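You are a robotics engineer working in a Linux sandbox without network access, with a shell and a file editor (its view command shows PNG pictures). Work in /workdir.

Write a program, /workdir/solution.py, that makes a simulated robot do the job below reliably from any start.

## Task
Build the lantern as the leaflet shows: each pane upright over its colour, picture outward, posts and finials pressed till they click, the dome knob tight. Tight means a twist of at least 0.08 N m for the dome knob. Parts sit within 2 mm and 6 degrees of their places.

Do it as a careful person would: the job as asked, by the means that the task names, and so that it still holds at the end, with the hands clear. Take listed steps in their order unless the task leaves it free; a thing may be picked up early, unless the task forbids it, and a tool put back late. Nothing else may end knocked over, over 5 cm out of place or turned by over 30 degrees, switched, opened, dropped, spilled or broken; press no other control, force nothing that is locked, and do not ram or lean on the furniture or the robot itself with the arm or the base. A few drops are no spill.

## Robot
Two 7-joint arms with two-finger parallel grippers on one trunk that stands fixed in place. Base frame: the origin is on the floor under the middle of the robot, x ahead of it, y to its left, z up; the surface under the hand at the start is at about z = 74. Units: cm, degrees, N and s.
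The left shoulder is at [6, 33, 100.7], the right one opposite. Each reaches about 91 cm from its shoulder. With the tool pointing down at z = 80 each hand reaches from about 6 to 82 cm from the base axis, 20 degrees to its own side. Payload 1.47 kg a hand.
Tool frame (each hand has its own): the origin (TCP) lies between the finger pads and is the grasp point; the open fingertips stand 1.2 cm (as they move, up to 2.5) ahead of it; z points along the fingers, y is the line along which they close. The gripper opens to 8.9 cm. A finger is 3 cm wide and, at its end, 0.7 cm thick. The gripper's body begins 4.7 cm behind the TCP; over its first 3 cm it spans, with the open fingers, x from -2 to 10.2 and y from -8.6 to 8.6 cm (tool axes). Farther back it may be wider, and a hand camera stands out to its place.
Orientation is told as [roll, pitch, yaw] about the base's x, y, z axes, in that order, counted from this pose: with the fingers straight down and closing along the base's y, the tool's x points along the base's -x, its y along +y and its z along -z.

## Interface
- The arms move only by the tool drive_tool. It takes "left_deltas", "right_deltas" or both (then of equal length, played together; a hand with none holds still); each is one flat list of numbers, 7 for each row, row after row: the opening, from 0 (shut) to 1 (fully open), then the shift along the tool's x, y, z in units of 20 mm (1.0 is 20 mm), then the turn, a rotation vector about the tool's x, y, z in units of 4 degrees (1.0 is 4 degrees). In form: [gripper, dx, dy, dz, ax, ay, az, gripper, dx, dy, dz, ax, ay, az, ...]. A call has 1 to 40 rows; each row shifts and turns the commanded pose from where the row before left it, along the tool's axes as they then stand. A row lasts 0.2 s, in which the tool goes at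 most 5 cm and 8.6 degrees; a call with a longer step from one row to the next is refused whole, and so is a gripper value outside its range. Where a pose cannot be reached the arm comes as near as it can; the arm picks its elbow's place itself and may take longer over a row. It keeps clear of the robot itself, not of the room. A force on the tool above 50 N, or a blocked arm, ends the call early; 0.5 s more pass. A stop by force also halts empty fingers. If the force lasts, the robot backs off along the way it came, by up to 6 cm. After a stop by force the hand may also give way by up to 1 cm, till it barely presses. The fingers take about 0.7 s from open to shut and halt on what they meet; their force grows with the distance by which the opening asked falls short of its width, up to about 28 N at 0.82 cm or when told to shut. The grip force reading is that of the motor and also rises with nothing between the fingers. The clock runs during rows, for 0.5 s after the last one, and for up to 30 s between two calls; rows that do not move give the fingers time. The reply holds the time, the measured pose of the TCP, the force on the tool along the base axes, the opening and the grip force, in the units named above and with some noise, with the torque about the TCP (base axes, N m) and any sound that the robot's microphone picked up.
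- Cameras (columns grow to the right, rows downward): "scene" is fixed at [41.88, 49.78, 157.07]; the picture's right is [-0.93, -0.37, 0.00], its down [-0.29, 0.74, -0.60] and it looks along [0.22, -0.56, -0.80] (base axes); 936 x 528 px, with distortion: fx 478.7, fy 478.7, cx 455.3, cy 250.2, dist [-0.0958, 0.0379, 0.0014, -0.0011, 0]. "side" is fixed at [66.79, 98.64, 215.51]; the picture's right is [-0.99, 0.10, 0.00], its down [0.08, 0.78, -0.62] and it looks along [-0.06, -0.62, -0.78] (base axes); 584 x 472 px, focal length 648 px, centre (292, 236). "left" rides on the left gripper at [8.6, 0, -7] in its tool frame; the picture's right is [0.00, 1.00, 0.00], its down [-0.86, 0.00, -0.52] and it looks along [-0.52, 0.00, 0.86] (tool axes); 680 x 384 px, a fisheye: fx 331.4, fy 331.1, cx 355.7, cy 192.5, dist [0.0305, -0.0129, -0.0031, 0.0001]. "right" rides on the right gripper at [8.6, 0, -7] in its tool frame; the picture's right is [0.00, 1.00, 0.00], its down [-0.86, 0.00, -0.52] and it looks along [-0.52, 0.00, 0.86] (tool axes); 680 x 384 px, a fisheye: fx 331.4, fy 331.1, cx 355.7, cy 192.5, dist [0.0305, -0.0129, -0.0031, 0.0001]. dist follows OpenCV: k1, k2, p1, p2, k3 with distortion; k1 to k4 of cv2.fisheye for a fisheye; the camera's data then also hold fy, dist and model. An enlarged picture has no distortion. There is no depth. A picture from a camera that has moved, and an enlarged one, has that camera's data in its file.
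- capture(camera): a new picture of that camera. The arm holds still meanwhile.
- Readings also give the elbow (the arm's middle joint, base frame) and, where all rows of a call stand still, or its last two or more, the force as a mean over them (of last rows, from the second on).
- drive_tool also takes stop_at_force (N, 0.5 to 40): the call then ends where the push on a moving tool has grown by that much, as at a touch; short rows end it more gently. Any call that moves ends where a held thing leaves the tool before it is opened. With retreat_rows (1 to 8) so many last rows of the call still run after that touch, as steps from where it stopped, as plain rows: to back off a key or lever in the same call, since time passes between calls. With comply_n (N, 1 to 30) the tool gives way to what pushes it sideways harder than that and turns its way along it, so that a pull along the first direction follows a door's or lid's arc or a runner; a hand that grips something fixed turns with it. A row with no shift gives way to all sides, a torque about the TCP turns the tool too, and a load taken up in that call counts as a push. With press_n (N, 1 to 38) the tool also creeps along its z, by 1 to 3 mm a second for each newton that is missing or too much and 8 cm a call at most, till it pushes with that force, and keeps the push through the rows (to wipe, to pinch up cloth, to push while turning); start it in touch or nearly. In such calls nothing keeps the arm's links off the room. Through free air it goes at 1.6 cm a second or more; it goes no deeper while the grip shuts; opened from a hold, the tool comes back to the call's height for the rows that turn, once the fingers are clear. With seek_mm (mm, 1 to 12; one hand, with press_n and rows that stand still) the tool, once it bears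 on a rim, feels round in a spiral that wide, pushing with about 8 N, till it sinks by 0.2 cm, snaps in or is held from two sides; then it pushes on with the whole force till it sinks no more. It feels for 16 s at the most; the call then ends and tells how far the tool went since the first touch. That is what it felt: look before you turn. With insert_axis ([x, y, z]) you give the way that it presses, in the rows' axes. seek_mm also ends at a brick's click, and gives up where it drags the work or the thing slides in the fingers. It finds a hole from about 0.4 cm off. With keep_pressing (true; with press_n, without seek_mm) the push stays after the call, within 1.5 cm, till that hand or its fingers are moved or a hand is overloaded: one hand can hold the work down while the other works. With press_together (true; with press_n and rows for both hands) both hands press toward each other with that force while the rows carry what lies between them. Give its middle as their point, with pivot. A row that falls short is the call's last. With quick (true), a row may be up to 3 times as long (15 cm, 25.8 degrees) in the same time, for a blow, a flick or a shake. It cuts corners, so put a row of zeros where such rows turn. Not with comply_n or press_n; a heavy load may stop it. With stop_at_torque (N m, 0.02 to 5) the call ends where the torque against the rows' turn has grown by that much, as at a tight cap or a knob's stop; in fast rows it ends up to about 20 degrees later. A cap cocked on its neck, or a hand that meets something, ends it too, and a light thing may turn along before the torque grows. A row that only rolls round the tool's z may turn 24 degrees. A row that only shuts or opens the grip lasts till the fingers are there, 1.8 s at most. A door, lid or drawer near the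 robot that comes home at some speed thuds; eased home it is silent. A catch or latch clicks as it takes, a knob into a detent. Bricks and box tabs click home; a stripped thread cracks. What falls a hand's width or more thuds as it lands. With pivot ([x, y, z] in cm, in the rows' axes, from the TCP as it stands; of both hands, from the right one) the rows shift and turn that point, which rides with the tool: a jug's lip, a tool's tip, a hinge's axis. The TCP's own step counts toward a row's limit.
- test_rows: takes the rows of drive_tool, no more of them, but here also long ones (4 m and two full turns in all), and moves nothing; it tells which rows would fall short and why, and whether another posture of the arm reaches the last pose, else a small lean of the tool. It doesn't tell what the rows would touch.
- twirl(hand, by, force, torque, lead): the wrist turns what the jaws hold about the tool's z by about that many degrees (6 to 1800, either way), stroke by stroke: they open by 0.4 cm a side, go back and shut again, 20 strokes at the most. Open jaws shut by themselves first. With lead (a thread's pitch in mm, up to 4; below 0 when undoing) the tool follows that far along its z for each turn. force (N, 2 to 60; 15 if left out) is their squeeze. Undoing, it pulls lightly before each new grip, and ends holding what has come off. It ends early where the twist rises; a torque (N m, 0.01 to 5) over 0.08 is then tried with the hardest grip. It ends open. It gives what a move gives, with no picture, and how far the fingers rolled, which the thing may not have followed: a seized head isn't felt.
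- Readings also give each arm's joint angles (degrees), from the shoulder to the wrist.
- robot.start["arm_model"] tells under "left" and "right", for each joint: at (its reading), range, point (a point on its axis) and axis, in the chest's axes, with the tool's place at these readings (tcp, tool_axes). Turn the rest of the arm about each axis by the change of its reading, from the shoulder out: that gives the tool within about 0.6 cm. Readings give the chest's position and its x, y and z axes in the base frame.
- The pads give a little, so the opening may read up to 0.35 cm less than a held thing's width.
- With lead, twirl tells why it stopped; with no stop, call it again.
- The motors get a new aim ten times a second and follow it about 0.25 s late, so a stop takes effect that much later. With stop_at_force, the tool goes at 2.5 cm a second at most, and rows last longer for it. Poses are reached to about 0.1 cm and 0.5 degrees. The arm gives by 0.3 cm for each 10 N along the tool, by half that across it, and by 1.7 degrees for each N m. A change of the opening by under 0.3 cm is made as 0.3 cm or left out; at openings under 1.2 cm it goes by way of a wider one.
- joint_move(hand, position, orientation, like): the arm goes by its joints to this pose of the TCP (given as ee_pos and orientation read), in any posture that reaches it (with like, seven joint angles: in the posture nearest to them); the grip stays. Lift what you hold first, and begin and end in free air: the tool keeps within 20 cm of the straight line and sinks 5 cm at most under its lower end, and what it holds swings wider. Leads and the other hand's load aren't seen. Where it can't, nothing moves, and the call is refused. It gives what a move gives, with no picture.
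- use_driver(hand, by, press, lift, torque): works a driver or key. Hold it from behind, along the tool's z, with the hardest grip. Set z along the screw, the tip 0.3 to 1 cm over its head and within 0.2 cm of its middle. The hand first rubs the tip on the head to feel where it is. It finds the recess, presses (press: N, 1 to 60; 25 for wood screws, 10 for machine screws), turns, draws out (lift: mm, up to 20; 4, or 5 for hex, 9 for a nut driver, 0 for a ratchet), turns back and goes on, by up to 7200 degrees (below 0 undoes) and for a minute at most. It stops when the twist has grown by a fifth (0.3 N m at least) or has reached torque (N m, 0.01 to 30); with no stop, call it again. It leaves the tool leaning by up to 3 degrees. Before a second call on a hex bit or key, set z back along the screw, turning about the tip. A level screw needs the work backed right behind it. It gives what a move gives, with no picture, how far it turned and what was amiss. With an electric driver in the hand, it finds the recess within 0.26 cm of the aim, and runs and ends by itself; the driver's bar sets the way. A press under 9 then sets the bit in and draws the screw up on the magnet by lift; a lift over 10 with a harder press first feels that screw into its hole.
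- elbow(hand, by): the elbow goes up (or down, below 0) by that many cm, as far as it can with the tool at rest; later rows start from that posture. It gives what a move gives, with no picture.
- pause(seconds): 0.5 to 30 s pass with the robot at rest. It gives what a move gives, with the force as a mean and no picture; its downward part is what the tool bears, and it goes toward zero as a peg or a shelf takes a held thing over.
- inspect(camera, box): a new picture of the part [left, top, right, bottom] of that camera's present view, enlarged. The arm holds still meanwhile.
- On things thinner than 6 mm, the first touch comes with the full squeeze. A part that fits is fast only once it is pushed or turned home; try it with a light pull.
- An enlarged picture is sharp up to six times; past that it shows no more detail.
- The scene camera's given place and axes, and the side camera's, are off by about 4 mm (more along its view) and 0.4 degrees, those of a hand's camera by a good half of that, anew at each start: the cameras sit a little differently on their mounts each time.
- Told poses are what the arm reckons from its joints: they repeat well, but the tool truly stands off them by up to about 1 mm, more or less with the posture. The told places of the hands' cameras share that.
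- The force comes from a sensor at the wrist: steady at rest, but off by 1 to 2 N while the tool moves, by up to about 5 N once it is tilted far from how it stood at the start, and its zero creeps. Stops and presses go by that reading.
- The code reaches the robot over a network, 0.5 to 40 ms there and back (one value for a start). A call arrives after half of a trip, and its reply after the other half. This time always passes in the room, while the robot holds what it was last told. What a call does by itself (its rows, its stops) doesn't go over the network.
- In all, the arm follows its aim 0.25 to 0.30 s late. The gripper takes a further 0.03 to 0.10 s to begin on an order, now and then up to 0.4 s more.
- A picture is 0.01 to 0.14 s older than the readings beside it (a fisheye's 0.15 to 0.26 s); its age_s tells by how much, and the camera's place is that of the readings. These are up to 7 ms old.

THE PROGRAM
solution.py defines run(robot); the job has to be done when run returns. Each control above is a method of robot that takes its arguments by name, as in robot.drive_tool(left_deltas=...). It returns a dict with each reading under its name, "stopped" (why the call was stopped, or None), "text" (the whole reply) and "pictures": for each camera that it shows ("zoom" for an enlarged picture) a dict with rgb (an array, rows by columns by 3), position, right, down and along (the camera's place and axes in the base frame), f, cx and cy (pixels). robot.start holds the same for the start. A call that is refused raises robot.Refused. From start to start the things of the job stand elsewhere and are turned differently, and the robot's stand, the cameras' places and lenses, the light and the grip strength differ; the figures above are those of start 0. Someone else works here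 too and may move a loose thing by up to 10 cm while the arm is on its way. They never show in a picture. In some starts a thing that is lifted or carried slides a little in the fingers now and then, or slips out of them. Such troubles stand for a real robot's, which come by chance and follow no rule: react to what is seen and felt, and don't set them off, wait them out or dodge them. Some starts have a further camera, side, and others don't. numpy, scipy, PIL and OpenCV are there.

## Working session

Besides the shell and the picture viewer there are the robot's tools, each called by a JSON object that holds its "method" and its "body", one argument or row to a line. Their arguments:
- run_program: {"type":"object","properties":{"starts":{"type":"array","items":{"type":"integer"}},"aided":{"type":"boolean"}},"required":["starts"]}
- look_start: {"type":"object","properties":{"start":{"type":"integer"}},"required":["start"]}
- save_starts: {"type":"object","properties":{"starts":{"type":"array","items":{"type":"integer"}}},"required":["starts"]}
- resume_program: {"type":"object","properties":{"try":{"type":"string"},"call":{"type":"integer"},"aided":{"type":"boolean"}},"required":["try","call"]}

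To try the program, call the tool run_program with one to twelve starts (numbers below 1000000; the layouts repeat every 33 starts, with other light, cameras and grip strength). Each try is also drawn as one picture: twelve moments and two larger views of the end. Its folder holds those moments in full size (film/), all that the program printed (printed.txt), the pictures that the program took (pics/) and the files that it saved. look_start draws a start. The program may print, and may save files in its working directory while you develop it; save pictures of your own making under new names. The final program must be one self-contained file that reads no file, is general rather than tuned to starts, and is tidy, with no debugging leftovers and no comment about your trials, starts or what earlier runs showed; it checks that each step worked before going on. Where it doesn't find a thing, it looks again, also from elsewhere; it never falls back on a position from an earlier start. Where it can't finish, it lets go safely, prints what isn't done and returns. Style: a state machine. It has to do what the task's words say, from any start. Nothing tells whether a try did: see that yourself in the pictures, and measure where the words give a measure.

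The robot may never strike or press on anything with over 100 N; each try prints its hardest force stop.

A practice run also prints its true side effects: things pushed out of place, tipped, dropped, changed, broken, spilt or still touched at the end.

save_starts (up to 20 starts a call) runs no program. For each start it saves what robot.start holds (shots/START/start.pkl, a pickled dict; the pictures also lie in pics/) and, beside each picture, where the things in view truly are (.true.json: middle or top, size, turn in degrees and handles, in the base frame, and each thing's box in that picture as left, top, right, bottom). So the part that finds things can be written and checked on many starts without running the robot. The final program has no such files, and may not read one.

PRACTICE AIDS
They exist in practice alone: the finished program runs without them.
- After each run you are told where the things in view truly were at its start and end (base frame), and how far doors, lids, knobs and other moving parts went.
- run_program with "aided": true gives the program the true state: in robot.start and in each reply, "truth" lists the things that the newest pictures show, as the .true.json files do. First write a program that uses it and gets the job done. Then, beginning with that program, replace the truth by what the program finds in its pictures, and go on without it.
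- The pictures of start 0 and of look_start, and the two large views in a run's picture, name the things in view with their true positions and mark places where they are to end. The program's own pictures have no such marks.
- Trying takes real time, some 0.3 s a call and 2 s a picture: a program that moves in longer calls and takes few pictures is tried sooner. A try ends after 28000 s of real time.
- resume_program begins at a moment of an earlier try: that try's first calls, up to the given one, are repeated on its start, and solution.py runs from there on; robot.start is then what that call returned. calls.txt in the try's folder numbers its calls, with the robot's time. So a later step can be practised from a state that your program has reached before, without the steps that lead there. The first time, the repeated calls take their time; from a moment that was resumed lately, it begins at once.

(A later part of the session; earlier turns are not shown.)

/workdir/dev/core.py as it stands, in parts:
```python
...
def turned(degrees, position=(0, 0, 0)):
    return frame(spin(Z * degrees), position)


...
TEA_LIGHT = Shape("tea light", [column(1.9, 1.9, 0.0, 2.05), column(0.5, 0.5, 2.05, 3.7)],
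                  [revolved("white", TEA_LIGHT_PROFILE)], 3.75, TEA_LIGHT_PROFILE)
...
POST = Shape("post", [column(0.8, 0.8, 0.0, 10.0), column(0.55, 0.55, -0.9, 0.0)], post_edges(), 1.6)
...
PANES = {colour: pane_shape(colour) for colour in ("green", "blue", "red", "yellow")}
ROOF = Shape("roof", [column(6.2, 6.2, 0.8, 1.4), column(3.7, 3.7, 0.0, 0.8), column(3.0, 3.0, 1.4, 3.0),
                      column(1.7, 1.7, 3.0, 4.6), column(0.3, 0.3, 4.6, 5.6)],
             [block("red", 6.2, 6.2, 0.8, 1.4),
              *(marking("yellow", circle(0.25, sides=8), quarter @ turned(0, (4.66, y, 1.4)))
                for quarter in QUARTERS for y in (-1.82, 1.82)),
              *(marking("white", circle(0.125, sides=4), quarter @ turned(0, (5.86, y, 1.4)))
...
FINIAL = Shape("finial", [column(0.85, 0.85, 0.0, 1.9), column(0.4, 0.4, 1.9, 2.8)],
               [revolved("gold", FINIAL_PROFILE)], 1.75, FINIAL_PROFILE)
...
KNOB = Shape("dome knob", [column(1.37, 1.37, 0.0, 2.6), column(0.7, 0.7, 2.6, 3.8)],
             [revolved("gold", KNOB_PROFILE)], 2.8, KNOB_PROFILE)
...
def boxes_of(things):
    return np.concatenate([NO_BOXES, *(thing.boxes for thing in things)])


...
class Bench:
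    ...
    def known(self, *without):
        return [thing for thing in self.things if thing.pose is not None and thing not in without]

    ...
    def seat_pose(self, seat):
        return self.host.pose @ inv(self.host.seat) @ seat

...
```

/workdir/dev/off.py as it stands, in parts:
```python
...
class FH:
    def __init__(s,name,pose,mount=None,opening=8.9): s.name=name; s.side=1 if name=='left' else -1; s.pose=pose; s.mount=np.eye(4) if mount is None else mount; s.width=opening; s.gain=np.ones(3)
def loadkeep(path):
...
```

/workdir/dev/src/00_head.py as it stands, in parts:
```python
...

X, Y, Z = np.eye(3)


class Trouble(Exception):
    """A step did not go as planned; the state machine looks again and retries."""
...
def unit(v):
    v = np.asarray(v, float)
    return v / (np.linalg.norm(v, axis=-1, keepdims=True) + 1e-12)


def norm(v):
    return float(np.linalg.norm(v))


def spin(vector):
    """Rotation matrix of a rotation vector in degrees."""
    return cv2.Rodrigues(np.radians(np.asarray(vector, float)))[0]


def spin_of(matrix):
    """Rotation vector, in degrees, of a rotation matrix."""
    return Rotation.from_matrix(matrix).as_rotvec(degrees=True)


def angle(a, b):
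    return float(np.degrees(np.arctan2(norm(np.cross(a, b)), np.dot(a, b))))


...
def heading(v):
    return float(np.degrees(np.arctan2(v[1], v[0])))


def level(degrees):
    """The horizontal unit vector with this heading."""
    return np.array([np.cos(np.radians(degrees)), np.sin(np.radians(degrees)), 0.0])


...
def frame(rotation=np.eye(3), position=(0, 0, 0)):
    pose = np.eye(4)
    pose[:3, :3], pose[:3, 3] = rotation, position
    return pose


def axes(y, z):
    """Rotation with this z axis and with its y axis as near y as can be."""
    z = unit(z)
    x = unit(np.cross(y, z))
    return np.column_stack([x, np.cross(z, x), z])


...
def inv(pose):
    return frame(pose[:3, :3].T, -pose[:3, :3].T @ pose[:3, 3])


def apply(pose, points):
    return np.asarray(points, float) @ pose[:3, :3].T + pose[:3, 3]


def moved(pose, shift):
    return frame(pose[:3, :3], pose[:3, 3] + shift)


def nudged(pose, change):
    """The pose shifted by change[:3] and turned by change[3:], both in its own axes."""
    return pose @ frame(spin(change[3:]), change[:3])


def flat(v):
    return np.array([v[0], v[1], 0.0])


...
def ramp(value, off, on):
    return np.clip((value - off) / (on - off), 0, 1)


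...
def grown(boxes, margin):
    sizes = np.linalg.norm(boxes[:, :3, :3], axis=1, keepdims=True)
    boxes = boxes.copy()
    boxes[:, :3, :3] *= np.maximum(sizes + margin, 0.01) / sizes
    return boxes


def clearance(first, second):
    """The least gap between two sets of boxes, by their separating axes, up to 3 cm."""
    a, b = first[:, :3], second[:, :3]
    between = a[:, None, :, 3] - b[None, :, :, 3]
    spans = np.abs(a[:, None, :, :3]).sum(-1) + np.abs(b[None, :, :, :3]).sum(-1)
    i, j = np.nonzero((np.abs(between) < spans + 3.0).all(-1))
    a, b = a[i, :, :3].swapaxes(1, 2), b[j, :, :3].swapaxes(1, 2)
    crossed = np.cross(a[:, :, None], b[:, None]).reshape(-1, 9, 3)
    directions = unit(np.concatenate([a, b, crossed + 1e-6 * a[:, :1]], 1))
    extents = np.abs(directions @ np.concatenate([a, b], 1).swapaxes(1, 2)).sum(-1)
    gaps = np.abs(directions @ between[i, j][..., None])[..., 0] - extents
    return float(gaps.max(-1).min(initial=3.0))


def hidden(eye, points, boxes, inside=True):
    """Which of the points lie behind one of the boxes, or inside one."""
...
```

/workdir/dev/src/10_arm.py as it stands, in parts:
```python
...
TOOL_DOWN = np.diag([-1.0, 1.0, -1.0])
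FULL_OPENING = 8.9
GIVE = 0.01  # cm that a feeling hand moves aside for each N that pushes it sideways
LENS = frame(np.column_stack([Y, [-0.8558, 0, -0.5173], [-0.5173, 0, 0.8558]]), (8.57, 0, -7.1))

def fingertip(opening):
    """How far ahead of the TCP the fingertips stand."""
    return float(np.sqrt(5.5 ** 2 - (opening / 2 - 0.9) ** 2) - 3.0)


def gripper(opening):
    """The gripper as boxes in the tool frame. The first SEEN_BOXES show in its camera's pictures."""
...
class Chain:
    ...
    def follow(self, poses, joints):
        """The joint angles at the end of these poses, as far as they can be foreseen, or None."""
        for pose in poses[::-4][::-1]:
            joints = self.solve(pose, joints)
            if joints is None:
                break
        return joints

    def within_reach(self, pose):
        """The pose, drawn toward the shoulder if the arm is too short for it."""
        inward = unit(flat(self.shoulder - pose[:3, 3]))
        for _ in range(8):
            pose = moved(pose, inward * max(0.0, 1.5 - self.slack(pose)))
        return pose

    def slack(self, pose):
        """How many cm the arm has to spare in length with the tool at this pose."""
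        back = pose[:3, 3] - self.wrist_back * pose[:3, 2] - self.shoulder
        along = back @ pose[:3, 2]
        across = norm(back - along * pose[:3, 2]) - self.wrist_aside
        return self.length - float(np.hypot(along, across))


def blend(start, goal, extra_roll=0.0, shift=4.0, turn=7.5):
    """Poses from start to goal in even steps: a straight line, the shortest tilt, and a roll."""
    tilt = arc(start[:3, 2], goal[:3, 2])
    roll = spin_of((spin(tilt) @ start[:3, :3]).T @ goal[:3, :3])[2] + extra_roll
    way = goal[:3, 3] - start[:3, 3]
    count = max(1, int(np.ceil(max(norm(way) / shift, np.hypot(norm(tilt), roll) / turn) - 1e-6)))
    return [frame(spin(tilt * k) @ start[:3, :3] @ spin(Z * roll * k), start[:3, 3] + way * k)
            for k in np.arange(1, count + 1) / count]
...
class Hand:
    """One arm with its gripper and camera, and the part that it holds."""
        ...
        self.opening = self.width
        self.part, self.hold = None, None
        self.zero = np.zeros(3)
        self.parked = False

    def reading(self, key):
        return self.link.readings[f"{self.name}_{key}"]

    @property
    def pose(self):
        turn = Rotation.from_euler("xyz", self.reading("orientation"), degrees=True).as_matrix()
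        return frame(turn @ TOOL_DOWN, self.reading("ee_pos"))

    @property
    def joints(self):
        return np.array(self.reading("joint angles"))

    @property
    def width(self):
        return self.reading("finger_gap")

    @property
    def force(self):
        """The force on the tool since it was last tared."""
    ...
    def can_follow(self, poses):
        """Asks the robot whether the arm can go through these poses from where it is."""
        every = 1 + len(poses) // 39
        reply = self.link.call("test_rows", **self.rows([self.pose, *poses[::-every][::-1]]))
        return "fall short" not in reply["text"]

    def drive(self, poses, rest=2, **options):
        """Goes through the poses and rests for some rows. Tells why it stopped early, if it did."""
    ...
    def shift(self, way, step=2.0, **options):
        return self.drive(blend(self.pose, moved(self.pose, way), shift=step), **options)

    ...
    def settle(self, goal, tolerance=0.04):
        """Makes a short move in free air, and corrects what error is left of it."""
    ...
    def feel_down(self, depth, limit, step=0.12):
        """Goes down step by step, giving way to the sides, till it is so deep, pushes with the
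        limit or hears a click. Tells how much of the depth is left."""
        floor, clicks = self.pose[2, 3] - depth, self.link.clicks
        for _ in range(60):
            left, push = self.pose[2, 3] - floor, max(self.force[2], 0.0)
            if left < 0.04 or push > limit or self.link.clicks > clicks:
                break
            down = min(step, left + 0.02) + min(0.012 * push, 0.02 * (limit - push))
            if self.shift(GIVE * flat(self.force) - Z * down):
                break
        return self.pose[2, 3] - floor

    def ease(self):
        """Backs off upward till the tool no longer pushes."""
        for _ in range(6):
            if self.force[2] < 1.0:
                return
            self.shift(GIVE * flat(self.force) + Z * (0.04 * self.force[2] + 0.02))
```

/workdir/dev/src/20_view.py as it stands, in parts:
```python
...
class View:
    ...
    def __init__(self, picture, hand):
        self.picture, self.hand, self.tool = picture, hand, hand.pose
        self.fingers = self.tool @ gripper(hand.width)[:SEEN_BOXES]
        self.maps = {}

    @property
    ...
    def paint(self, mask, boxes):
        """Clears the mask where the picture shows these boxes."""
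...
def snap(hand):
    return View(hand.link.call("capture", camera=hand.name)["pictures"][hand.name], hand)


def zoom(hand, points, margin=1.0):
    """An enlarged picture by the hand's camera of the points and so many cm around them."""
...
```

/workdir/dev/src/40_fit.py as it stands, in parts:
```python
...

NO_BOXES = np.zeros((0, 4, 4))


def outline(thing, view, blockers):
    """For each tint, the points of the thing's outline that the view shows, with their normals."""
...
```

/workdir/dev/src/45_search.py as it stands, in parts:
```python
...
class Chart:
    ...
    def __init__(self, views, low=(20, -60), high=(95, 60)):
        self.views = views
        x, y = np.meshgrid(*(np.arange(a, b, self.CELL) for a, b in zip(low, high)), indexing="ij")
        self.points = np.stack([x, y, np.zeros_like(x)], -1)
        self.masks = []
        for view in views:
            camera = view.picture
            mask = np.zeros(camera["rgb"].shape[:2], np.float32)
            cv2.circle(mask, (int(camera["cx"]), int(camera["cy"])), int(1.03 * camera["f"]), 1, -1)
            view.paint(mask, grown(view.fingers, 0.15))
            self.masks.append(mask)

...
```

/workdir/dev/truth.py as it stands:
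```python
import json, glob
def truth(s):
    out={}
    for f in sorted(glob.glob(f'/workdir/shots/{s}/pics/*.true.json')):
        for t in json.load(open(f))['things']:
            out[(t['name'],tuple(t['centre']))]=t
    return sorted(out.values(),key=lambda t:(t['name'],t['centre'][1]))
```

```bash
cd /workdir && cat dev/exp/phys3.py; echo ------; cat dev/exp/phys5.py; echo -----; cat dev/exp/phys2.py | head -70
```

```text
def blob(v,c,z):
    a=np.arange(-3,3,0.02); G=np.stack([*np.meshgrid(c[0]+a,c[1]+a,indexing='ij'),np.full((len(a),len(a)),z)],-1)
    im=sample(v.rgb,v.pixels(G)).astype(float); r,g,b=np.moveaxis(im,-1,0)
    m=((r>g)&(g>1.5*b)&(r>50)).astype(np.uint8)
    m=cv2.morphologyEx(m,cv2.MORPH_CLOSE,np.ones((15,15),np.uint8))
    n,lab,st,cen=cv2.connectedComponentsWithStats(m)
    k=1+np.argmin([norm(cen[i]-len(a)/2)+1000*(st[i,4]<2000) for i in range(1,n)])
    P=G[lab==k]; m0=P.mean(0); e=np.linalg.svd(P-m0,full_matrices=False)[2][0]
    if (((P-m0)@e)**3).mean()<0: e=-e
    return m0,e,((P-m0)@e).min(),((P-m0)@e).max()
def run(robot):
    link=Link(robot); L,R=Hand(link,'left'),Hand(link,'right')
    R.mount=nudged(np.eye(4),np.array((0.105,-0.089,0.15,-0.037,-0.07,0.101)))
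    views=[]
    for c,r,hb,spot in (((39.2,-19.2),0.9,1.35,(52,-24)),((43.4,-18.4),1.4,1.85,(47,-27)),((37.6,-3.1),0.9,1.35,(54,-31))):
        c=np.array([*c,74.8+r])
        R.opening=2*r+1.4
        g=looking(c,24,down(180,(0,0,0),(0,-31,0))[:3,:3])
        to(R,frame(R.pose[:3,:3],[*R.pose[:2,3],95])); to(R,frame(g[:3,:3],[*g[:2,3],95])); to(R,g,4); v=zoom(R,c,3); views.append(v)
        m,e,lo,hi=blob(v,c,c[2]); print('blob',m,heading(e),lo,hi)
        bulge=m+e*(lo+hb)
        Rg=axes(np.cross(-Z,e),-Z); contact=np.array([-0.6,0,2.5-(r-0.12)])
        g=frame(Rg,bulge-Rg@contact)
        to(R,frame(g[:3,:3],[*g[:2,3],95])); to(R,moved(g,Z*2)); to(R,g); short('grip',R,R.grip(0)); line(R,Z*8,2)
        R.drive([],rest=3); views.append(snap(R)); views.append(zoom(R,apply(R.pose,contact),3))
        d=level(75); lean=69; z=np.sin(np.radians(lean))*d-np.cos(np.radians(lean))*Z
        Rs=axes(np.cross(z,Z),z); t=np.radians(90-lean)
        s=frame(Rs,np.array([*spot,74.8+hb*np.cos(t)+0.92*r*np.sin(t)])-Rs@contact)
        to(R,moved(s,Z*8)); print(R.joints,R.chain.forward(R.joints)[1][3:]); to(R,moved(s,Z*0.6))
        short('down',R,line(R,-Z*1.0,0.1,stop_at_force=2))
        R.grip(2*r+1.0); views.append(zoom(R,apply(R.pose,contact),3)); line(R,Z*10,2)
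        print([(t['name'],t['centre'],t['tilt']) for t in link.call('capture',camera='right')['truth'] if 'fin' in t['name'] or 'knob' in t['name']])
        to(R,down(180,(45,-28,95)))
    keep('stand',views)
------
def show(link,*names):
    print([(t['name'],t['centre'],t['yaw'],t['tilt']) for t in link.call('capture',camera='right')['truth'] if any(n in t['name'] for n in names) and t['centre'][2]>85])
def run(robot):
    link=Link(robot); L,R=Hand(link,'left'),Hand(link,'right')
    for k in range(3):
        r=link.call('twirl',hand='right',by=1080,force=15,torque=0.12,lead=1.0); say('tw',R,r); show(link,'knob','roof')
        if r['fingers rolled']<1000: break
    R.opening=4.3; R.aim=R.pose; line(R,Z*5,2); R.opening=0
    for p,kw in (((49.5,-8.8),dict(comply_n=2)),((58.9,-8.7),{})):
        p=np.array([*p,90.4+2.43])
        to(R,down(180,p+Z*5)); to(R,down(180,p+Z*0.3))
        for f in (10,15,20,25,30,35):
            r=R.drive([],rest=6,press_n=f,**kw); short(f'press {f}',R,r)
            if r.get('heard'): break
        line(R,Z*6,2); show(link,'fin','roof')
-----
def to(h,goal,rest=3):
    h.aim=h.pose; return go(h,goal,rest)
def descend(h,total,step,limit,tag='  d'):
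    for j in range(int(round(total/step))):
        r=line(h,-Z*step,min(step,0.5)); print(tag,h.pose[:3,3],h.force,h.reading('ft_torque'),r.get('heard',''),r['stopped'] or '')
        if h.force[2]>limit or r.get('heard'): return r
def short(tag,h,r): print(tag,h.pose[:3,3],h.force,h.reading('finger_gap'),r.get('heard',''),(r['stopped'] or '')[:40])

def slide(L,z):
    for _ in range(4):
        short('slide',L,line(L,Z*(z-0.3-L.aim[2,3]),0.25 if L.pose[2,3]>95 else 0.5,stop_at_force=3))
        if L.pose[2,3]<z+0.3 or L.force[2]>2: break
def run(robot):
    link=Link(robot); L,R=Hand(link,'left'),Hand(link,'right')
    b=np.array([53.95,-3.95,76.8])
    L.opening=0; slide(L,86.2); L.grip(2.6); line(L,Z*10,2)
    for name,src,turn,dst,off in (('red',(43,22.7),0,(-4.7,0),(0,0)),('yellow',(59,22.7),90,(0,-4.7),(0,0))):
        L.opening=2.6
        g=down(90,(src[0]-0.1,src[1],85.3-0.5))
        to(L,moved(g,Z*15)); to(L,moved(g,Z*4)); to(L,g); short(name+' grip',L,L.grip(0)); line(L,Z*13.5,2)
        p=b+[dst[0]+off[0],dst[1]+off[1],9.9-0.5]
        to(L,down(90+turn,p+Z*12)); to(L,down(90+turn,p+Z*11)); to(L,down(90+turn,p+Z*10.4))
        slide(L,p[2])
        if L.pose[2,3]>87: return
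        L.grip(2.6); line(L,Z*10,2)
    to(L,down(90,(45,40,100)))
    R.opening=5.5
    g=down(180,(52,-30.2,80.7)); to(R,moved(g,Z*10)); to(R,moved(g,Z*3)); to(R,g); short('roof',R,R.grip(0)); line(R,Z*14,2)
    p=b+[0,0,86.0-76.8+80.7-74.8]
    to(R,down(180,p+Z*3)); to(R,down(180,p+Z*1.4))
    descend(R,1.8,0.2,6)
    R.grip(5.5); line(R,Z*8,2)
    to(R,down(90,(45,-30,100)))
```

```bash
cd /workdir && python3 - <<'E'
import sys; sys.path.insert(0,'dev')
from truth import truth
for s in range(33):
    T=truth(s)
    g=[t for t in T if t['name']=='green pane'][0]['centre']
    b=(round(g[0]+11.2),round(g[1]-16.3))
    out=f'{s:2d} b={b} '
    for t in T:
        n=t['name']
        if n in('battery tea light','corner finial','dome knob','lantern roof'):
            c=t['centre']; out+=f"{n.split()[-1][0].upper()}({c[0]-b[0]:.1f},{c[1]-b[1]:.1f},{c[2]-74.8:.1f},t{t['tilt']}) "
    print(out)
E
```

```text
 0 b=(59, 1) L(11.2,1.1,1.8,t0) F(-17.5,-29.9,0.9,t90) F(-14.4,-16.6,0.9,t90) F(-9.4,-8.0,0.9,t90) F(-14.7,-0.5,0.9,t90) K(-9.2,-14.2,1.4,t90) R(-3.4,-26.9,2.8,t0) 
 1 b=(64, 6) L(-11.2,-1.4,1.8,t0) F(-17.7,-22.4,0.9,t90) F(-10.6,-8.0,0.9,t90) F(-18.1,-2.0,0.9,t90) F(-16.2,3.3,0.9,t90) K(-3.6,-16.7,1.4,t90) R(-2.2,-30.0,2.8,t0) 
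 2 b=(54, -4) L(11.9,7.5,1.8,t0) F(-17.0,-33.0,0.9,t90) F(-14.8,-15.2,0.9,t90) F(-16.4,0.9,0.9,t90) F(9.7,2.8,0.9,t90) K(-10.6,-14.4,1.4,t90) R(-2.0,-26.2,2.8,t0) 
 3 b=(54, 1) L(13.6,2.1,1.8,t0) F(-20.1,-15.3,0.1,t88) F(-12.5,-7.9,0.9,t90) F(-10.4,-4.2,0.9,t90) F(-17.6,6.4,0.9,t90) K(-4.8,-14.3,1.4,t90) R(-2.0,-26.2,2.8,t0) 
 4 b=(54, -4) L(9.4,-3.4,1.8,t0) F(-19.6,-35.5,0.6,t0) F(16.7,-34.8,0.1,t90) F(-20.2,-11.0,0.1,t90) F(-13.2,-2.3,0.9,t90) K(-13.7,-15.1,1.4,t90) R(-2.0,-26.2,2.8,t0) 
 5 b=(59, 6) L(-16.8,3.6,1.8,t0) F(0.6,-12.3,0.9,t90) F(12.0,-5.0,0.9,t90) F(-10.5,-2.3,0.9,t90) F(-10.6,4.9,0.9,t90) K(-11.0,-12.9,1.4,t90) R(-2.0,-26.2,2.8,t0) 
 6 b=(64, 1) L(-12.3,4.0,1.8,t0) F(-17.4,-23.3,0.9,t90) F(9.1,-5.1,0.9,t90) F(-16.2,-2.2,0.9,t90) F(9.6,-0.3,0.9,t90) K(-9.0,-16.6,1.4,t90) R(-2.0,-26.2,2.8,t0) 
 7 b=(64, 6) L(-16.1,0.2,1.8,t0) F(-14.4,-33.6,0.9,t90) F(-21.7,-28.0,-0.1,t116) F(2.9,-8.9,0.9,t90) F(-15.0,-7.2,0.9,t90) K(-12.4,-17.3,1.4,t90) R(-2.0,-26.2,2.8,t0) 
 8 b=(49, -4) L(-11.3,7.0,1.8,t0) F(-21.0,-18.3,0.1,t90) F(3.9,-11.3,0.9,t90) F(-16.7,-11.1,0.9,t90) F(-16.6,-2.4,0.9,t90) K(-6.8,-15.1,1.4,t90) R(-6.8,-30.8,2.8,t0) 
 9 b=(59, 1) L(-11.5,0.2,1.8,t0) F(-14.6,-32.2,0.9,t90) F(2.7,-16.7,0.9,t90) F(-17.4,-11.5,0.9,t90) F(-16.1,-4.1,0.9,t90) K(-8.9,-17.2,1.4,t90) R(-2.0,-26.2,2.8,t0) 
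10 b=(49, 1) L(13.1,3.4,1.8,t0) F(-18.6,-12.4,0.9,t90) F(4.0,-11.8,0.9,t90) F(-7.7,-9.4,0.9,t90) F(-16.5,9.0,0.9,t90) K(-1.8,-11.6,1.4,t90) R(-4.1,-24.2,2.8,t0) 
11 b=(59, -4) L(-13.3,4.3,1.8,t0) F(-18.4,-33.3,0.9,t90) F(-13.0,-33.0,0.9,t90) F(-17.3,-11.5,0.9,t90) F(16.9,4.6,0.1,t94) K(-10.6,-14.8,1.4,t90) R(-2.0,-26.2,2.8,t0) 
12 b=(59, 1) L(-18.5,-12.5,1.8,t0) F(-16.4,-28.5,0.9,t90) F(5.2,-12.0,0.9,t90) F(-14.0,-8.6,0.9,t90) F(-18.2,-1.0,0.9,t90) K(-3.9,-16.1,1.4,t90) R(-3.4,-29.9,2.8,t0) 
13 b=(64, -4) L(-16.5,-11.3,1.8,t0) F(-14.2,-35.2,0.1,t90) F(-21.8,-18.6,0.1,t90) F(-18.5,1.2,0.9,t90) F(-10.4,3.0,0.9,t90) K(-8.8,-15.5,1.4,t90) R(-4.5,-31.5,2.8,t0) 
14 b=(54, 11) L(-9.8,-4.8,1.8,t0) F(-19.1,-28.0,0.9,t90) F(-16.1,-7.2,0.9,t90) F(-20.9,2.3,0.1,t90) F(-17.1,5.6,0.9,t90) K(-13.6,-15.7,1.4,t90) R(-3.6,-19.6,2.8,t0) 
15 b=(64, -4) L(-16.2,4.2,1.8,t0) F(-16.6,-26.4,0.9,t90) F(-9.1,-6.4,0.9,t90) F(-14.1,-5.8,0.9,t90) F(11.5,-2.0,0.9,t90) K(-5.4,-16.1,1.4,t90) R(-2.0,-26.2,2.8,t0) 
16 b=(54, 6) L(10.3,4.3,1.8,t0) F(-17.2,-30.2,0.9,t90) F(-11.8,-9.5,0.9,t90) F(16.0,-5.1,0.1,t90) F(-10.8,-0.4,0.9,t90) K(-7.3,-15.1,1.4,t90) R(-3.0,-28.0,2.8,t0) 
17 b=(64, -9) L(-14.5,-11.8,1.8,t0) F(-15.0,-18.5,0.9,t90) F(-14.2,-5.9,0.9,t90) F(-18.0,0.9,0.9,t90) F(-14.1,3.7,0.9,t90) K(-4.0,-14.4,1.4,t90) R(-4.5,-30.4,2.8,t0) 
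18 b=(49, -4) L(-20.2,-19.9,1.5,t19) F(-17.1,-26.6,0.9,t90) F(-16.5,-8.8,0.9,t90) F(-16.6,1.5,0.9,t90) F(-13.7,6.2,0.9,t90) K(-9.3,-14.2,1.4,t90) R(-4.2,-30.6,2.8,t0) 
19 b=(64, 1) L(-1.7,16.7,1.8,t0) F(-18.4,-32.0,0.9,t90) F(-18.4,-21.5,0.9,t90) F(2.2,-14.3,0.9,t90) F(-9.1,-2.3,0.9,t90) K(-3.2,-15.2,1.4,t90) R(-2.0,-26.2,2.8,t0) 
20 b=(54, 6) L(-16.5,-4.2,1.8,t0) F(-19.3,-37.9,-0.1,t116) F(-14.6,-24.3,0.9,t90) F(-22.3,-17.5,0.1,t90) F(-0.5,-9.4,0.9,t90) K(-2.0,-14.2,1.4,t90) R(-2.0,-26.2,2.8,t0) 
21 b=(59, -9) L(-11.4,4.9,1.8,t0) F(-18.6,-16.6,0.9,t90) F(1.3,-14.1,0.9,t90) F(-13.8,-1.0,0.9,t90) F(-21.1,3.4,0.1,t90) K(-3.0,-14.3,1.4,t90) R(-3.6,-28.5,2.8,t0) 
22 b=(49, 1) L(12.5,2.1,1.8,t0) F(-15.2,-36.1,0.1,t90) F(-14.3,-10.9,0.9,t90) F(-20.2,-6.5,0.2,t87) F(-13.0,-4.3,0.9,t90) K(-7.1,-11.3,1.4,t90) R(-2.0,-26.2,2.8,t0) 
23 b=(64, -9) L(-10.9,-4.9,1.8,t0) F(-20.9,-23.9,-0.1,t116) F(-17.9,-8.2,0.9,t90) F(8.9,-8.1,0.9,t90) F(12.5,1.6,0.9,t90) K(-6.0,-13.5,1.9,t0) R(-7.8,-27.6,2.8,t0) 
24 b=(59, -4) L(-18.6,-8.2,1.8,t0) F(-16.9,-26.8,0.9,t90) F(-13.7,-22.0,0.9,t90) F(-10.3,-8.5,0.9,t90) F(-18.0,18.7,0.9,t90) K(-6.2,-15.5,1.4,t90) R(-2.0,-26.2,2.8,t0) 
25 b=(59, -4) L(13.9,-2.2,1.8,t0) F(-17.9,-29.1,0.9,t90) F(-18.0,-9.3,0.9,t90) F(-19.6,-2.3,0.4,t70) F(11.5,9.7,0.9,t90) K(-9.7,-12.7,1.4,t90) R(-8.9,-22.7,2.8,t0) 
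26 b=(64, 1) L(11.9,-1.7,1.8,t0) F(-16.9,-9.7,0.9,t90) F(-11.6,-3.7,0.9,t90) F(-16.6,-2.6,0.9,t90) F(-13.3,1.5,0.9,t90) K(-12.7,-17.6,1.4,t90) R(-2.0,-26.2,2.8,t0) 
27 b=(49, -4) L(-14.1,-26.7,1.8,t0) F(-12.0,-35.3,0.1,t90) F(-21.7,-13.7,0.1,t90) F(-16.6,-6.3,0.9,t90) F(13.2,4.0,0.9,t90) K(-1.6,-15.7,1.4,t90) R(-1.8,-27.9,2.8,t0) 
28 b=(59, -4) L(-13.3,-7.8,1.8,t0) F(-14.5,-23.2,0.9,t90) F(-17.6,-17.7,0.9,t90) F(-9.9,-2.4,0.9,t90) F(-12.6,5.5,0.9,t90) K(-2.0,-16.0,1.4,t90) R(-4.7,-30.8,2.8,t0) 
29 b=(64, -4) L(-18.7,-3.1,1.8,t0) F(-17.6,-32.8,0.9,t90) F(-10.7,-6.9,0.9,t90) F(-13.5,1.5,0.9,t90) F(-20.8,16.9,0.6,t0) K(-8.2,-15.4,1.4,t90) R(-6.3,-29.1,2.8,t0) 
30 b=(59, 6) L(13.5,-2.0,1.8,t0) F(-16.4,-32.0,0.9,t90) F(-15.9,-10.3,0.9,t90) F(-8.7,-7.9,0.9,t90) F(-18.4,-5.0,0.9,t90) K(-8.8,-14.1,1.4,t90) R(-3.3,-30.7,2.8,t0) 
31 b=(59, -9) L(-18.3,12.9,1.8,t0) F(3.3,-15.5,0.9,t90) F(-21.6,-9.4,0.1,t90) F(10.6,-8.8,0.9,t90) F(-18.7,1.9,0.9,t90) K(-12.0,-15.4,1.4,t90) R(-2.8,-27.6,2.8,t0) 
32 b=(59, -4) L(12.8,10.0,1.8,t0) F(-20.4,-11.1,0.1,t94) F(11.0,-6.9,0.9,t90) F(-13.3,-3.2,0.9,t90) F(-16.8,0.6,0.9,t90) K(-12.5,-21.7,1.4,t90) R(-2.0,-26.2,2.8,t0) 
```

```bash
cd /workdir && python3 - <<'E'
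import re
p='dev/src/00_head.py'; s=open(p).read()
s=s.replace('''def clearance(first, second):''','''def swept(poses, boxes):
    """The boxes at each of the poses."""
    return (np.array(poses)[:, None] @ boxes).reshape(-1, 4, 4)


def heights(boxes):
    """The heights of the lowest and the highest corner of the boxes."""
    middles, halves = boxes[:, 2, 3], np.abs(boxes[:, 2, :3]).sum(1)
    return float((middles - halves).min()), float((middles + halves).max())


def clearance(first, second):''')
s=s.replace('''def nudged(pose, change):''','''def backed(pose, distance):
    """The pose drawn back along its own z axis."""
    return moved(pose, -distance * pose[:3, 2])


def nudged(pose, change):''')
open(p,'w').write(s)

p='dev/src/10_arm.py'; s=open(p).read()
s=s.replace('''def fingertip(opening):''','''def aimed(turn, lean=0.0):
    """A rotation of the tool, pointing down. Below 0 it leans to the side of its camera."""
    return spin(Z * turn) @ spin(Y * lean) @ TOOL_DOWN


def fingertip(opening):''')
s=s.replace('''        return self.length - float(np.hypot(along, across))
''','''        return self.length - float(np.hypot(along, across))

    def effort(self, *poses):
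        """How awkward these poses are: near the end of the reach, or of the wrist's roll."""
        slack = min(self.slack(pose) for pose in poses)
        if slack < 1.5:
            return np.inf
        elbow = apply(inv(poses[0]), self.shoulder * (1, 1.35, 1.2))
        return ramp(slack, 6, 1.5) - 0.02 * slack + 1.5 * ramp(abs(heading(elbow)), 45, 0)
''')
s=s.replace('''    @property
    def force(self):''','''    @property
    def body(self):
        """The boxes of the gripper and its load, in the tool frame."""
        load = self.hold @ self.part.shape.boxes if self.part else gripper(self.opening)
        return np.concatenate([gripper(self.width), load])

    @property
    def force(self):''')
s=s.replace('''            if self.shift(GIVE * flat(self.force) - Z * down):
                break
''','''            guard = {"stop_at_force": limit + 2} if down > 0.25 else {}
            if self.shift(GIVE * flat(self.force) - Z * down, step=0.5, **guard) and not guard:
                break
''')
open(p,'w').write(s)

p='dev/src/20_view.py'; s=open(p).read()
s=s.replace('''        self.maps = {}
''','''        self.load = hand.part.boxes if hand.part else NO_BOXES
        self.maps = {}
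''')
open(p,'w').write(s)
p='dev/src/40_fit.py'; s=open(p).read()
s=s.replace('''NO_BOXES = np.zeros((0, 4, 4))


''','')
open(p,'w').write(s)
p='dev/src/00_head.py'; s=open(p).read()
s=s.replace('''X, Y, Z = np.eye(3)
''','''X, Y, Z = np.eye(3)
NO_BOXES = np.zeros((0, 4, 4))
''')
open(p,'w').write(s)
p='dev/src/45_search.py'; s=open(p).read()
s=s.replace("view.paint(mask, grown(view.fingers, 0.15))","view.paint(mask, grown(np.concatenate([view.fingers, view.load]), 0.15))")
open(p,'w').write(s)
p='dev/off.py'; s=open(p).read()
s=s.replace("s.gain=np.ones(3)","s.gain=np.ones(3); s.part=None")
open(p,'w').write(s)
E
cat > dev/src/60_pilot.py <<'E'


# ---------------------------------------------------------------------------------------------
# Moving through free space
# ---------------------------------------------------------------------------------------------

# Turn and lean of the tool, and the place of its camera, for pictures of the whole table.
OVERVIEWS = {
    "right": [(0, -8, (27, -24, 117)), (180, 36, (52, -24, 118)), (180, 36, (52, -2, 118))],
    "left": [(0, -8, (27, 2, 117)), (0, -8, (27, 26, 117)), (180, 36, (52, 22, 118))],
}


def looking(rotation, target, distance):
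    """The pose at which the tool has this rotation and its camera looks at the target."""
    camera = rotation @ LENS[:3]
    return frame(rotation, target - distance * camera[:, 2] - camera[:, 3])


def easiest(options):
    """The options, each a cost and some values, without the impossible ones, the cheapest first."""
    ranked = sorted(options, key=lambda option: option[0])
    return [option[1:] for option in ranked if np.isfinite(option[0])]


class Pilot:
    """Takes the hands from place to place. While one works, the other is parked and looks on."""

    def __init__(self, link, bench):
        self.bench = bench
        self.hands = [Hand(link, "right"), Hand(link, "left")]

    @property
    def held(self):
        return [hand.part for hand in self.hands if hand.part]

    def other(self, hand):
        return self.hands[hand is self.hands[0]]

    def routes(self, hand, start, joints, goal, body, things):
        """Free ways up, over all things and down, each with the joint angles at its end."""
        chain, obstacles = hand.chain, boxes_of(things)
        ceiling = self.bench.ceiling(things)
        for inward, rise in ((0, 2), (7, 2), (14, 6)):
            ends = [moved(pose, Z * max(0.0, ceiling + rise - heights(pose @ body)[0]) - X * inward)
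                    for pose in (start, goal)]
            ends = [chain.within_reach(pose) for pose in ends]
            legs = blend(start, ends[0], shift=1.0) + blend(ends[1], goal, shift=1.0)
            if clearance(swept(legs, body), obstacles) < 0.1:
                continue
            up, down = blend(start, ends[0]), blend(ends[1], goal)
            arrival = chain.follow(up + blend(*ends) + down, joints)
            if arrival is None:
                continue
            for _, roll in sorted((abs(arrival[6] + roll), roll) for roll in (-360, 0, 360)):
                over = [chain.within_reach(pose) for pose in blend(*ends, roll * chain.roll_sense)]
                if abs(arrival[6] + roll) < 205 and clearance(swept(over, body), obstacles) > 0.8:
                    yield up + up[-1:] + over + over[-1:] + down, arrival + np.eye(7)[6] * roll

    def fly(self, hand, goal):
        """Takes the hand to the goal if there is a way. Tells whether there was."""
        things = self.bench.known(*self.held)
        for poses, _ in self.routes(hand, hand.pose, hand.joints, goal, hand.body, things):
            if hand.can_follow(poses):
                hand.parked = False
                if hand.drive(poses, rest=4):
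                    raise Trouble(f"the {hand.name} hand was stopped on its way")
                hand.settle(goal, 0.3)
                return True
        return False

    def travel(self, hand, goal):
        self.park(self.other(hand))
        if not self.fly(hand, goal):
            raise Trouble(f"the {hand.name} hand finds no way")

    def park(self, hand):
        """Takes the hand out of the way, to where its camera sees the lantern."""
        if hand.parked:
            return
        base = self.bench.base.pose
        x, y = (54.0, 0.0) if base is None else base[:2, 3]
        eye = np.array([max(x - 26, 28), y + 40 * hand.side, 116])
        if not hand.part:
            hand.opening = FULL_OPENING
        if not self.fly(hand, frame(axes(Z, (x, y, 85) - eye), eye) @ inv(LENS)):
            raise Trouble(f"the {hand.name} hand finds no way aside")
        hand.parked = True

    def rise(self, hand):
        """Takes the hand straight up till it is clear of everything."""
        hand.ease()
        obstacles = boxes_of([self.bench.table, *self.bench.known(*self.held)])
        for _ in range(8):
            if clearance(hand.pose @ hand.body, obstacles) > 1.5:
                return
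            hand.drive(blend(hand.pose, hand.chain.within_reach(moved(hand.pose, 2 * Z)), shift=1.0))

    def overview(self, hand, shift):
        """Pictures of the table on the hand's side, from places that are so far off the usual."""
        self.park(self.other(hand))
        if not hand.part:
            hand.opening = 0.0
        return [snap(hand) for turn, lean, eye in OVERVIEWS[hand.name]
                if self.fly(hand, looking(aimed(turn, lean), eye + shift, 0))]

    def circle_round(self, hand, thing):
        """Enlarged pictures of a thing, with the tool turned four ways."""
        poses = [looking(spin(Y * -lean) @ aimed(turn), thing.middle, 27) for turn, lean
                 in ((180, 30), (90 * hand.side, 15), (0, 0), (-90 * hand.side, 15))]
        return [zoom(hand, thing.corners, 0.8) for pose in poses
                if self.fly(hand, hand.chain.within_reach(pose))]

    def close_views(self, thing, margin):
        """Enlarged pictures of a thing and so many cm around it, each from another direction."""
        hand = min(self.hands, key=lambda hand: norm(hand.chain.shoulder - thing.middle)
                   + 12 * hand.parked)
        self.park(self.other(hand))
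        hand.opening = FULL_OPENING
        obstacles, blockers = boxes_of(self.bench.known()), self.bench.blockers(thing)
        options = []
        for turn, lean, distance in itertools.product(range(0, 360, 30), (0, -20, 20), (24, 30)):
            pose = looking(aimed(turn, lean), thing.middle, distance)
            eye = apply(pose, LENS[:3, 3])
            cost = (hand.chain.effort(pose) + 0.1 * distance + 0.02 * abs(lean)
                    + 0.003 * norm(spin_of(pose[:3, :3].T @ hand.pose[:3, :3]))
                    + 8 * hidden(eye, (thing.corners + thing.middle) / 2, blockers).mean())
            options.append((cost, pose, eye - thing.middle))
        directions = []
        for pose, direction in easiest(options):
            if (all(angle(direction, other) > 38 for other in directions)
                    and clearance(pose @ hand.body, obstacles) > 1.5 and self.fly(hand, pose)):
                directions.append(direction)
                yield zoom(hand, thing.corners, margin)
E
cat > dev/src/65_plan.py <<'E'


# ---------------------------------------------------------------------------------------------
# Choosing how to grip a part and where to put it
# ---------------------------------------------------------------------------------------------

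APPROACH = 6.0  # how far back from its grip a hand looks at a part
HOVER = 1.8  # how far over the lantern a part is measured in the fingers
STANDING_LEAN = 69  # the lean of the tool that sets a part on its foot


@dataclass
class Handling:
    """How a kind of part is gripped and joined."""

    waist: float  # the height on the part at which the pads hold it
    floor: float  # the height on the part down to which the fingertips may go
    turns: range  # the headings that the tool may have on it
    lift: float  # how far it is lifted to come free
    enter: float  # its height over its seat when it meets the lantern
    proof: float  # its height over its seat when it has surely gone in
    rest: float  # its height over its seat when it is let go


ANY_TURN = range(0, 360, 30)
HANDLING = {
    TEA_LIGHT.name: Handling(1.7, 0.75, ANY_TURN, 1.5, 1.0, 0.65, 0.4),
    POST.name: Handling(8.2, 6.3, range(0, 360, 90), 1.8, 0.9, 0.45, 0.1),
    **{shape.name: Handling(8.2, 6.3, range(90, 360, 180), 2.4, 10.0, 9.2, 0.0)
       for shape in PANES.values()},
    ROOF.name: Handling(4.3, 3.35, ANY_TURN, 1.5, 0.8, 0.35, 0.0),
    FINIAL.name: Handling(1.2, 0.3, ANY_TURN, 1.5, 0.8, 0.45, 0.2),
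    KNOB.name: Handling(1.4, 0.6, ANY_TURN, 1.5, 1.0, 0.75, 0.6),
}


@dataclass
class Grasp:
    """A way to hold a part: its pose in the tool frame, and the fingers' gap on it and around it."""

    hold: np.ndarray
    width: float
    opening: float
    cost: float


@dataclass
class Job:
    """One part to be taken to a goal by one hand. The goal is a seat, or a place on the mat."""

    hand: Hand
    part: Thing
    grasp: Grasp
    goal: np.ndarray
    seat: np.ndarray


def hold_at(rotation, waist, contact):
    """The hold in which the tool has this rotation on the part, whose waist is at the contact."""
    return frame(rotation.T, contact) @ turned(0, -Z * waist)


def top_grasps(shape, leans=(0, -10, 10, -20, 20, -30, 30, -40, 40)):
    """Grasps from above on an upright part."""
    how = HANDLING[shape.name]
    for turn, lean, offset in itertools.product(how.turns, leans, (0.0, 0.7)):
        cos, sin, _ = level(abs(lean))
        depth = (how.waist - how.floor - (1.5 - offset) * sin) / cos
        if depth > 0.4 and (lean or not offset):
            contact = (-np.sign(lean) * offset, 0, fingertip(shape.width) - depth)
            yield Grasp(hold_at(aimed(turn, lean), how.waist, contact), shape.width,
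                        shape.width + 1.6, 0.12 * abs(lean) + 0.5 * (lean > 0) + offset)


def pressing_grasps(shape):
    """Ways to set the shut fingertips on a part's top."""
    for turn, lean in itertools.product(ANY_TURN, (0, -10, 10, -20, 20, -30, 30)):
        contact = (-np.sign(lean) * 1.0, 0.35, fingertip(0.0))
        yield Grasp(hold_at(aimed(turn, lean), heights(shape.boxes)[1], contact), 0.0, 0.0,
                    0.2 * abs(lean))


def side_grasps(shape, standing):
    """Grasps on a round part that lies with its x axis down; if standing, those that can set it
    on its foot."""
    deepest = shape.width / 2 - 0.12
    depths = [depth for depth in (deepest, 0.55, 0.35, 0.2) if depth > 0.3 or not standing]
    slants, offsets = ((0, 10, 20), (-0.6,)) if standing else ((0, -10, 10, -20, 20), (0, -1, 1))
    for roll, slant, offset, depth, play in itertools.product((0, -10, 10, -20, 20), slants, offsets,
                                                              depths, (1.4, 0.7)):
        cost = 0.05 * (abs(roll) + abs(slant)) + 0.5 * abs(offset) + 1.2 / depth - 0.7 * play
        across = aimed(180 + roll, 90 - slant)
        grasps = [(across, HANDLING[shape.name].waist, shape.width, cost)]
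        if not standing:
            length = shape.profile[-1][0]
            grasps += [(across @ spin(Z * 180), *grasps[0][1:])]
            grasps += [(across @ spin(Z * turn), length / 2, length, cost + 1.5)
                       for turn in (90, -90) if not slant]
        for rotation, waist, width, cost in grasps:
            yield Grasp(hold_at(rotation, waist, (offset, 0, fingertip(width) - depth)),
                        width, width + play, cost)


def resting(shape, rotation, spot):
    """The pose in which a round part with this rotation touches the mat, its middle over the spot."""
    up = rotation[2, 2]
    lowest = min(z * up - radius * np.sqrt(max(0.0, 1 - up ** 2)) for z, radius in shape.profile)
    return frame(rotation, spot - Z * lowest - flat(rotation @ shape.middle))


class Planner:
    """Finds grasps and goals that the arms reach and that leave the gripper room."""

    def __init__(self, pilot, bench):
        self.pilot, self.bench = pilot, bench
        self.doubt = 0.0
        self.dice = np.random.default_rng(0)

    def effort(self, hand, tool, rise):
        """How awkward it is to work at this pose. After failures, doubt varies the choice."""
        return (hand.chain.effort(tool, backed(tool, APPROACH), moved(tool, Z * rise))
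                + self.doubt * self.dice.random())

    def has_room(self, grasp, tool, rise, obstacles, supports, margin):
        """Whether the open gripper can come and go, and the shut one rise, at this pose."""
        opened = gripper(grasp.opening)
        shut = gripper(grasp.width)
        if clearance(tool @ np.concatenate([opened, shut]), supports) < 0.08:
            return False
        boxes = [swept([backed(tool, back) for back in np.linspace(0, APPROACH, 4)], opened),
                 swept([moved(tool, Z * up) for up in np.linspace(0, rise, 3)], shut)]
        return clearance(np.concatenate(boxes), obstacles) > margin

    def grips(self, part, grasps, margin, things=None):
        """The hands and grasps with which the part can be gripped where it is, the best first."""
        bench, lift = self.bench, HANDLING[part.shape.name].lift
        supports = [bench.table, bench.mat] + [bench.host] * (part.seat is not None)
        obstacles = boxes_of(things or bench.known(part, *supports))
        supports = boxes_of(supports)
        tools = [part.pose @ inv(grasp.hold) for grasp in grasps]
        options = [(grasp.cost + self.effort(hand, tool, lift), hand, grasp, tool)
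                   for hand in self.pilot.hands for grasp, tool in zip(grasps, tools)]
        for hand, grasp, tool in easiest(options):
            if self.has_room(grasp, tool, lift, obstacles, supports, margin):
                yield hand, grasp

    def placings(self, hand, part, grasp, goals, margin):
        """Those of the goals, each a cost, a pose and a seat, that the hand can put the part at."""
        bench, how = self.bench, HANDLING[part.shape.name]
        joining = bool(goals) and goals[0][2] is not None
        rest, rise = (how.rest, how.enter + HOVER - how.rest) if joining else (0.0, 3.0)
        supports = [bench.table, bench.mat] + [bench.host] * joining
        obstacles, supports = boxes_of(bench.known(part, *supports)), boxes_of(supports)
        tools = [moved(goal, Z * rest) @ inv(grasp.hold) for _, goal, _ in goals]
        options = [(cost + self.effort(hand, tool, rise), tool, goal, seat)
                   for (cost, goal, seat), tool in zip(goals, tools)]
        for tool, goal, seat in easiest(options):
            if self.has_room(grasp, tool, rise, obstacles, supports, margin):
                yield Job(hand, part, grasp, goal, seat), moved(tool, Z * rise), tool

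    def rehearse(self, job, over_goal, at_goal):
        """Asks the robot whether the arm can do the whole job."""
        hand, part, grasp, pilot = job.hand, job.part, job.grasp, self.pilot
        pilot.park(pilot.other(hand))
        grip = part.pose @ inv(grasp.hold)
        lifted = moved(grip, Z * HANDLING[part.shape.name].lift)
        laden = np.concatenate([gripper(grasp.width), grasp.hold @ part.shape.boxes])
        for way, joints in pilot.routes(hand, hand.pose, hand.joints, backed(grip, APPROACH),
                                        gripper(grasp.opening), self.bench.known()):
            onward = pilot.routes(hand, lifted, joints, over_goal, laden, self.bench.known(part))
            for way_on, _ in itertools.islice(onward, 2):
                if hand.can_follow([*way, *[grip] * 3, *way_on, at_goal]):
                    return True
        return False

    def plan(self, part, grasps, goals, patience):
        """The best job that takes the part to one of goals(hand, grasp), or None."""
        grasps = list(grasps)
        for margin in (0.8, 0.25):
            for hand, grasp in itertools.islice(self.grips(part, grasps, margin), patience):
                placings = self.placings(hand, part, grasp, goals(hand, grasp), margin)
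                for job, over_goal, at_goal in itertools.islice(placings, 2):
                    if self.rehearse(job, over_goal, at_goal):
                        return job
        return None

    def seat_goals(self, part, seats):
        """Goals for the seats; the best are those that both cameras see well, from two sides."""
        def goals(hand, grasp):
            for seat in seats:
                pose = self.bench.seat_pose(seat)
                over = moved(pose, Z * (HANDLING[part.shape.name].enter + HOVER))
                eye = apply(over @ inv(grasp.hold), LENS[:3, 3])
                alike = abs(unit(flat(eye - pose[:3, 3])) @ unit((26, 40 * hand.side, 0)))
                yield alike + 3 * hidden(eye, over[None, :3, 3], blockers)[0], pose, seat
        blockers = self.bench.blockers(part)
        return lambda hand, grasp: list(goals(hand, grasp))

    def joining(self, part):
        """A job that builds the upright part in."""
        for seats in self.bench.free_seats(part):
            job = self.plan(part, top_grasps(part.shape), self.seat_goals(part, seats), None)
            if job:
                return job
        return None

    def standing_up(self, part):
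        """A job that sets a lying part on its foot, with the tool nearly level."""
        def goals(hand, grasp):
            handy = hand.chain.shoulder + (44, -7 * hand.side, 0)
            return [(0.1 * norm(flat(spot - handy)) + 0.04 * abs(turn - 105),
                     resting(part.shape, aimed(turn * hand.side, STANDING_LEAN) @ grasp.hold[:3, :3], spot),
                     None) for spot in spots for turn in (90, 105, 120, 135)]
        spots = self.bench.free_spots(part)
        return self.plan(part, side_grasps(part.shape, True), goals, 8)

    def moving(self, part):
        """A job that takes a round part to where both hands reach it and have room."""
        def goals(hand, grasp):
            lie = spin(Y * 90) @ spin(Z * -heading(grasp.hold[2, :3])) if part.lies else np.eye(3)
            return [(0.1 * norm(flat(spot - (46, -8, 0))),
                     resting(part.shape, spin(Z * turn) @ lie, spot), None)
                    for spot in spots for turn in range(0, 360, 60)]
        spots = [spot for spot in self.bench.free_spots(part) if norm(flat(spot - part.middle)) > 3]
        return self.plan(part, self.loose_grasps(part), goals, 8)

    def loose_grasps(self, part):
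        return list(side_grasps(part.shape, False) if part.lies else top_grasps(part.shape))

    def hemmed_in(self, part):
        """Whether the finished lantern would leave no good grip on this part."""
        bench = self.bench
        things = [bench.finished, *bench.known(part, bench.roof, *bench.posts, *bench.panes.values())]
        if clearance(part.boxes, grown(bench.finished.boxes, 6.0)) > 0:
            return False
        grasps = [grasp for grasp in self.loose_grasps(part) if grasp.cost < 3.0]
        return next(self.grips(part, grasps, 1.2, things), None) is None
E
```

```text
(no output)
```

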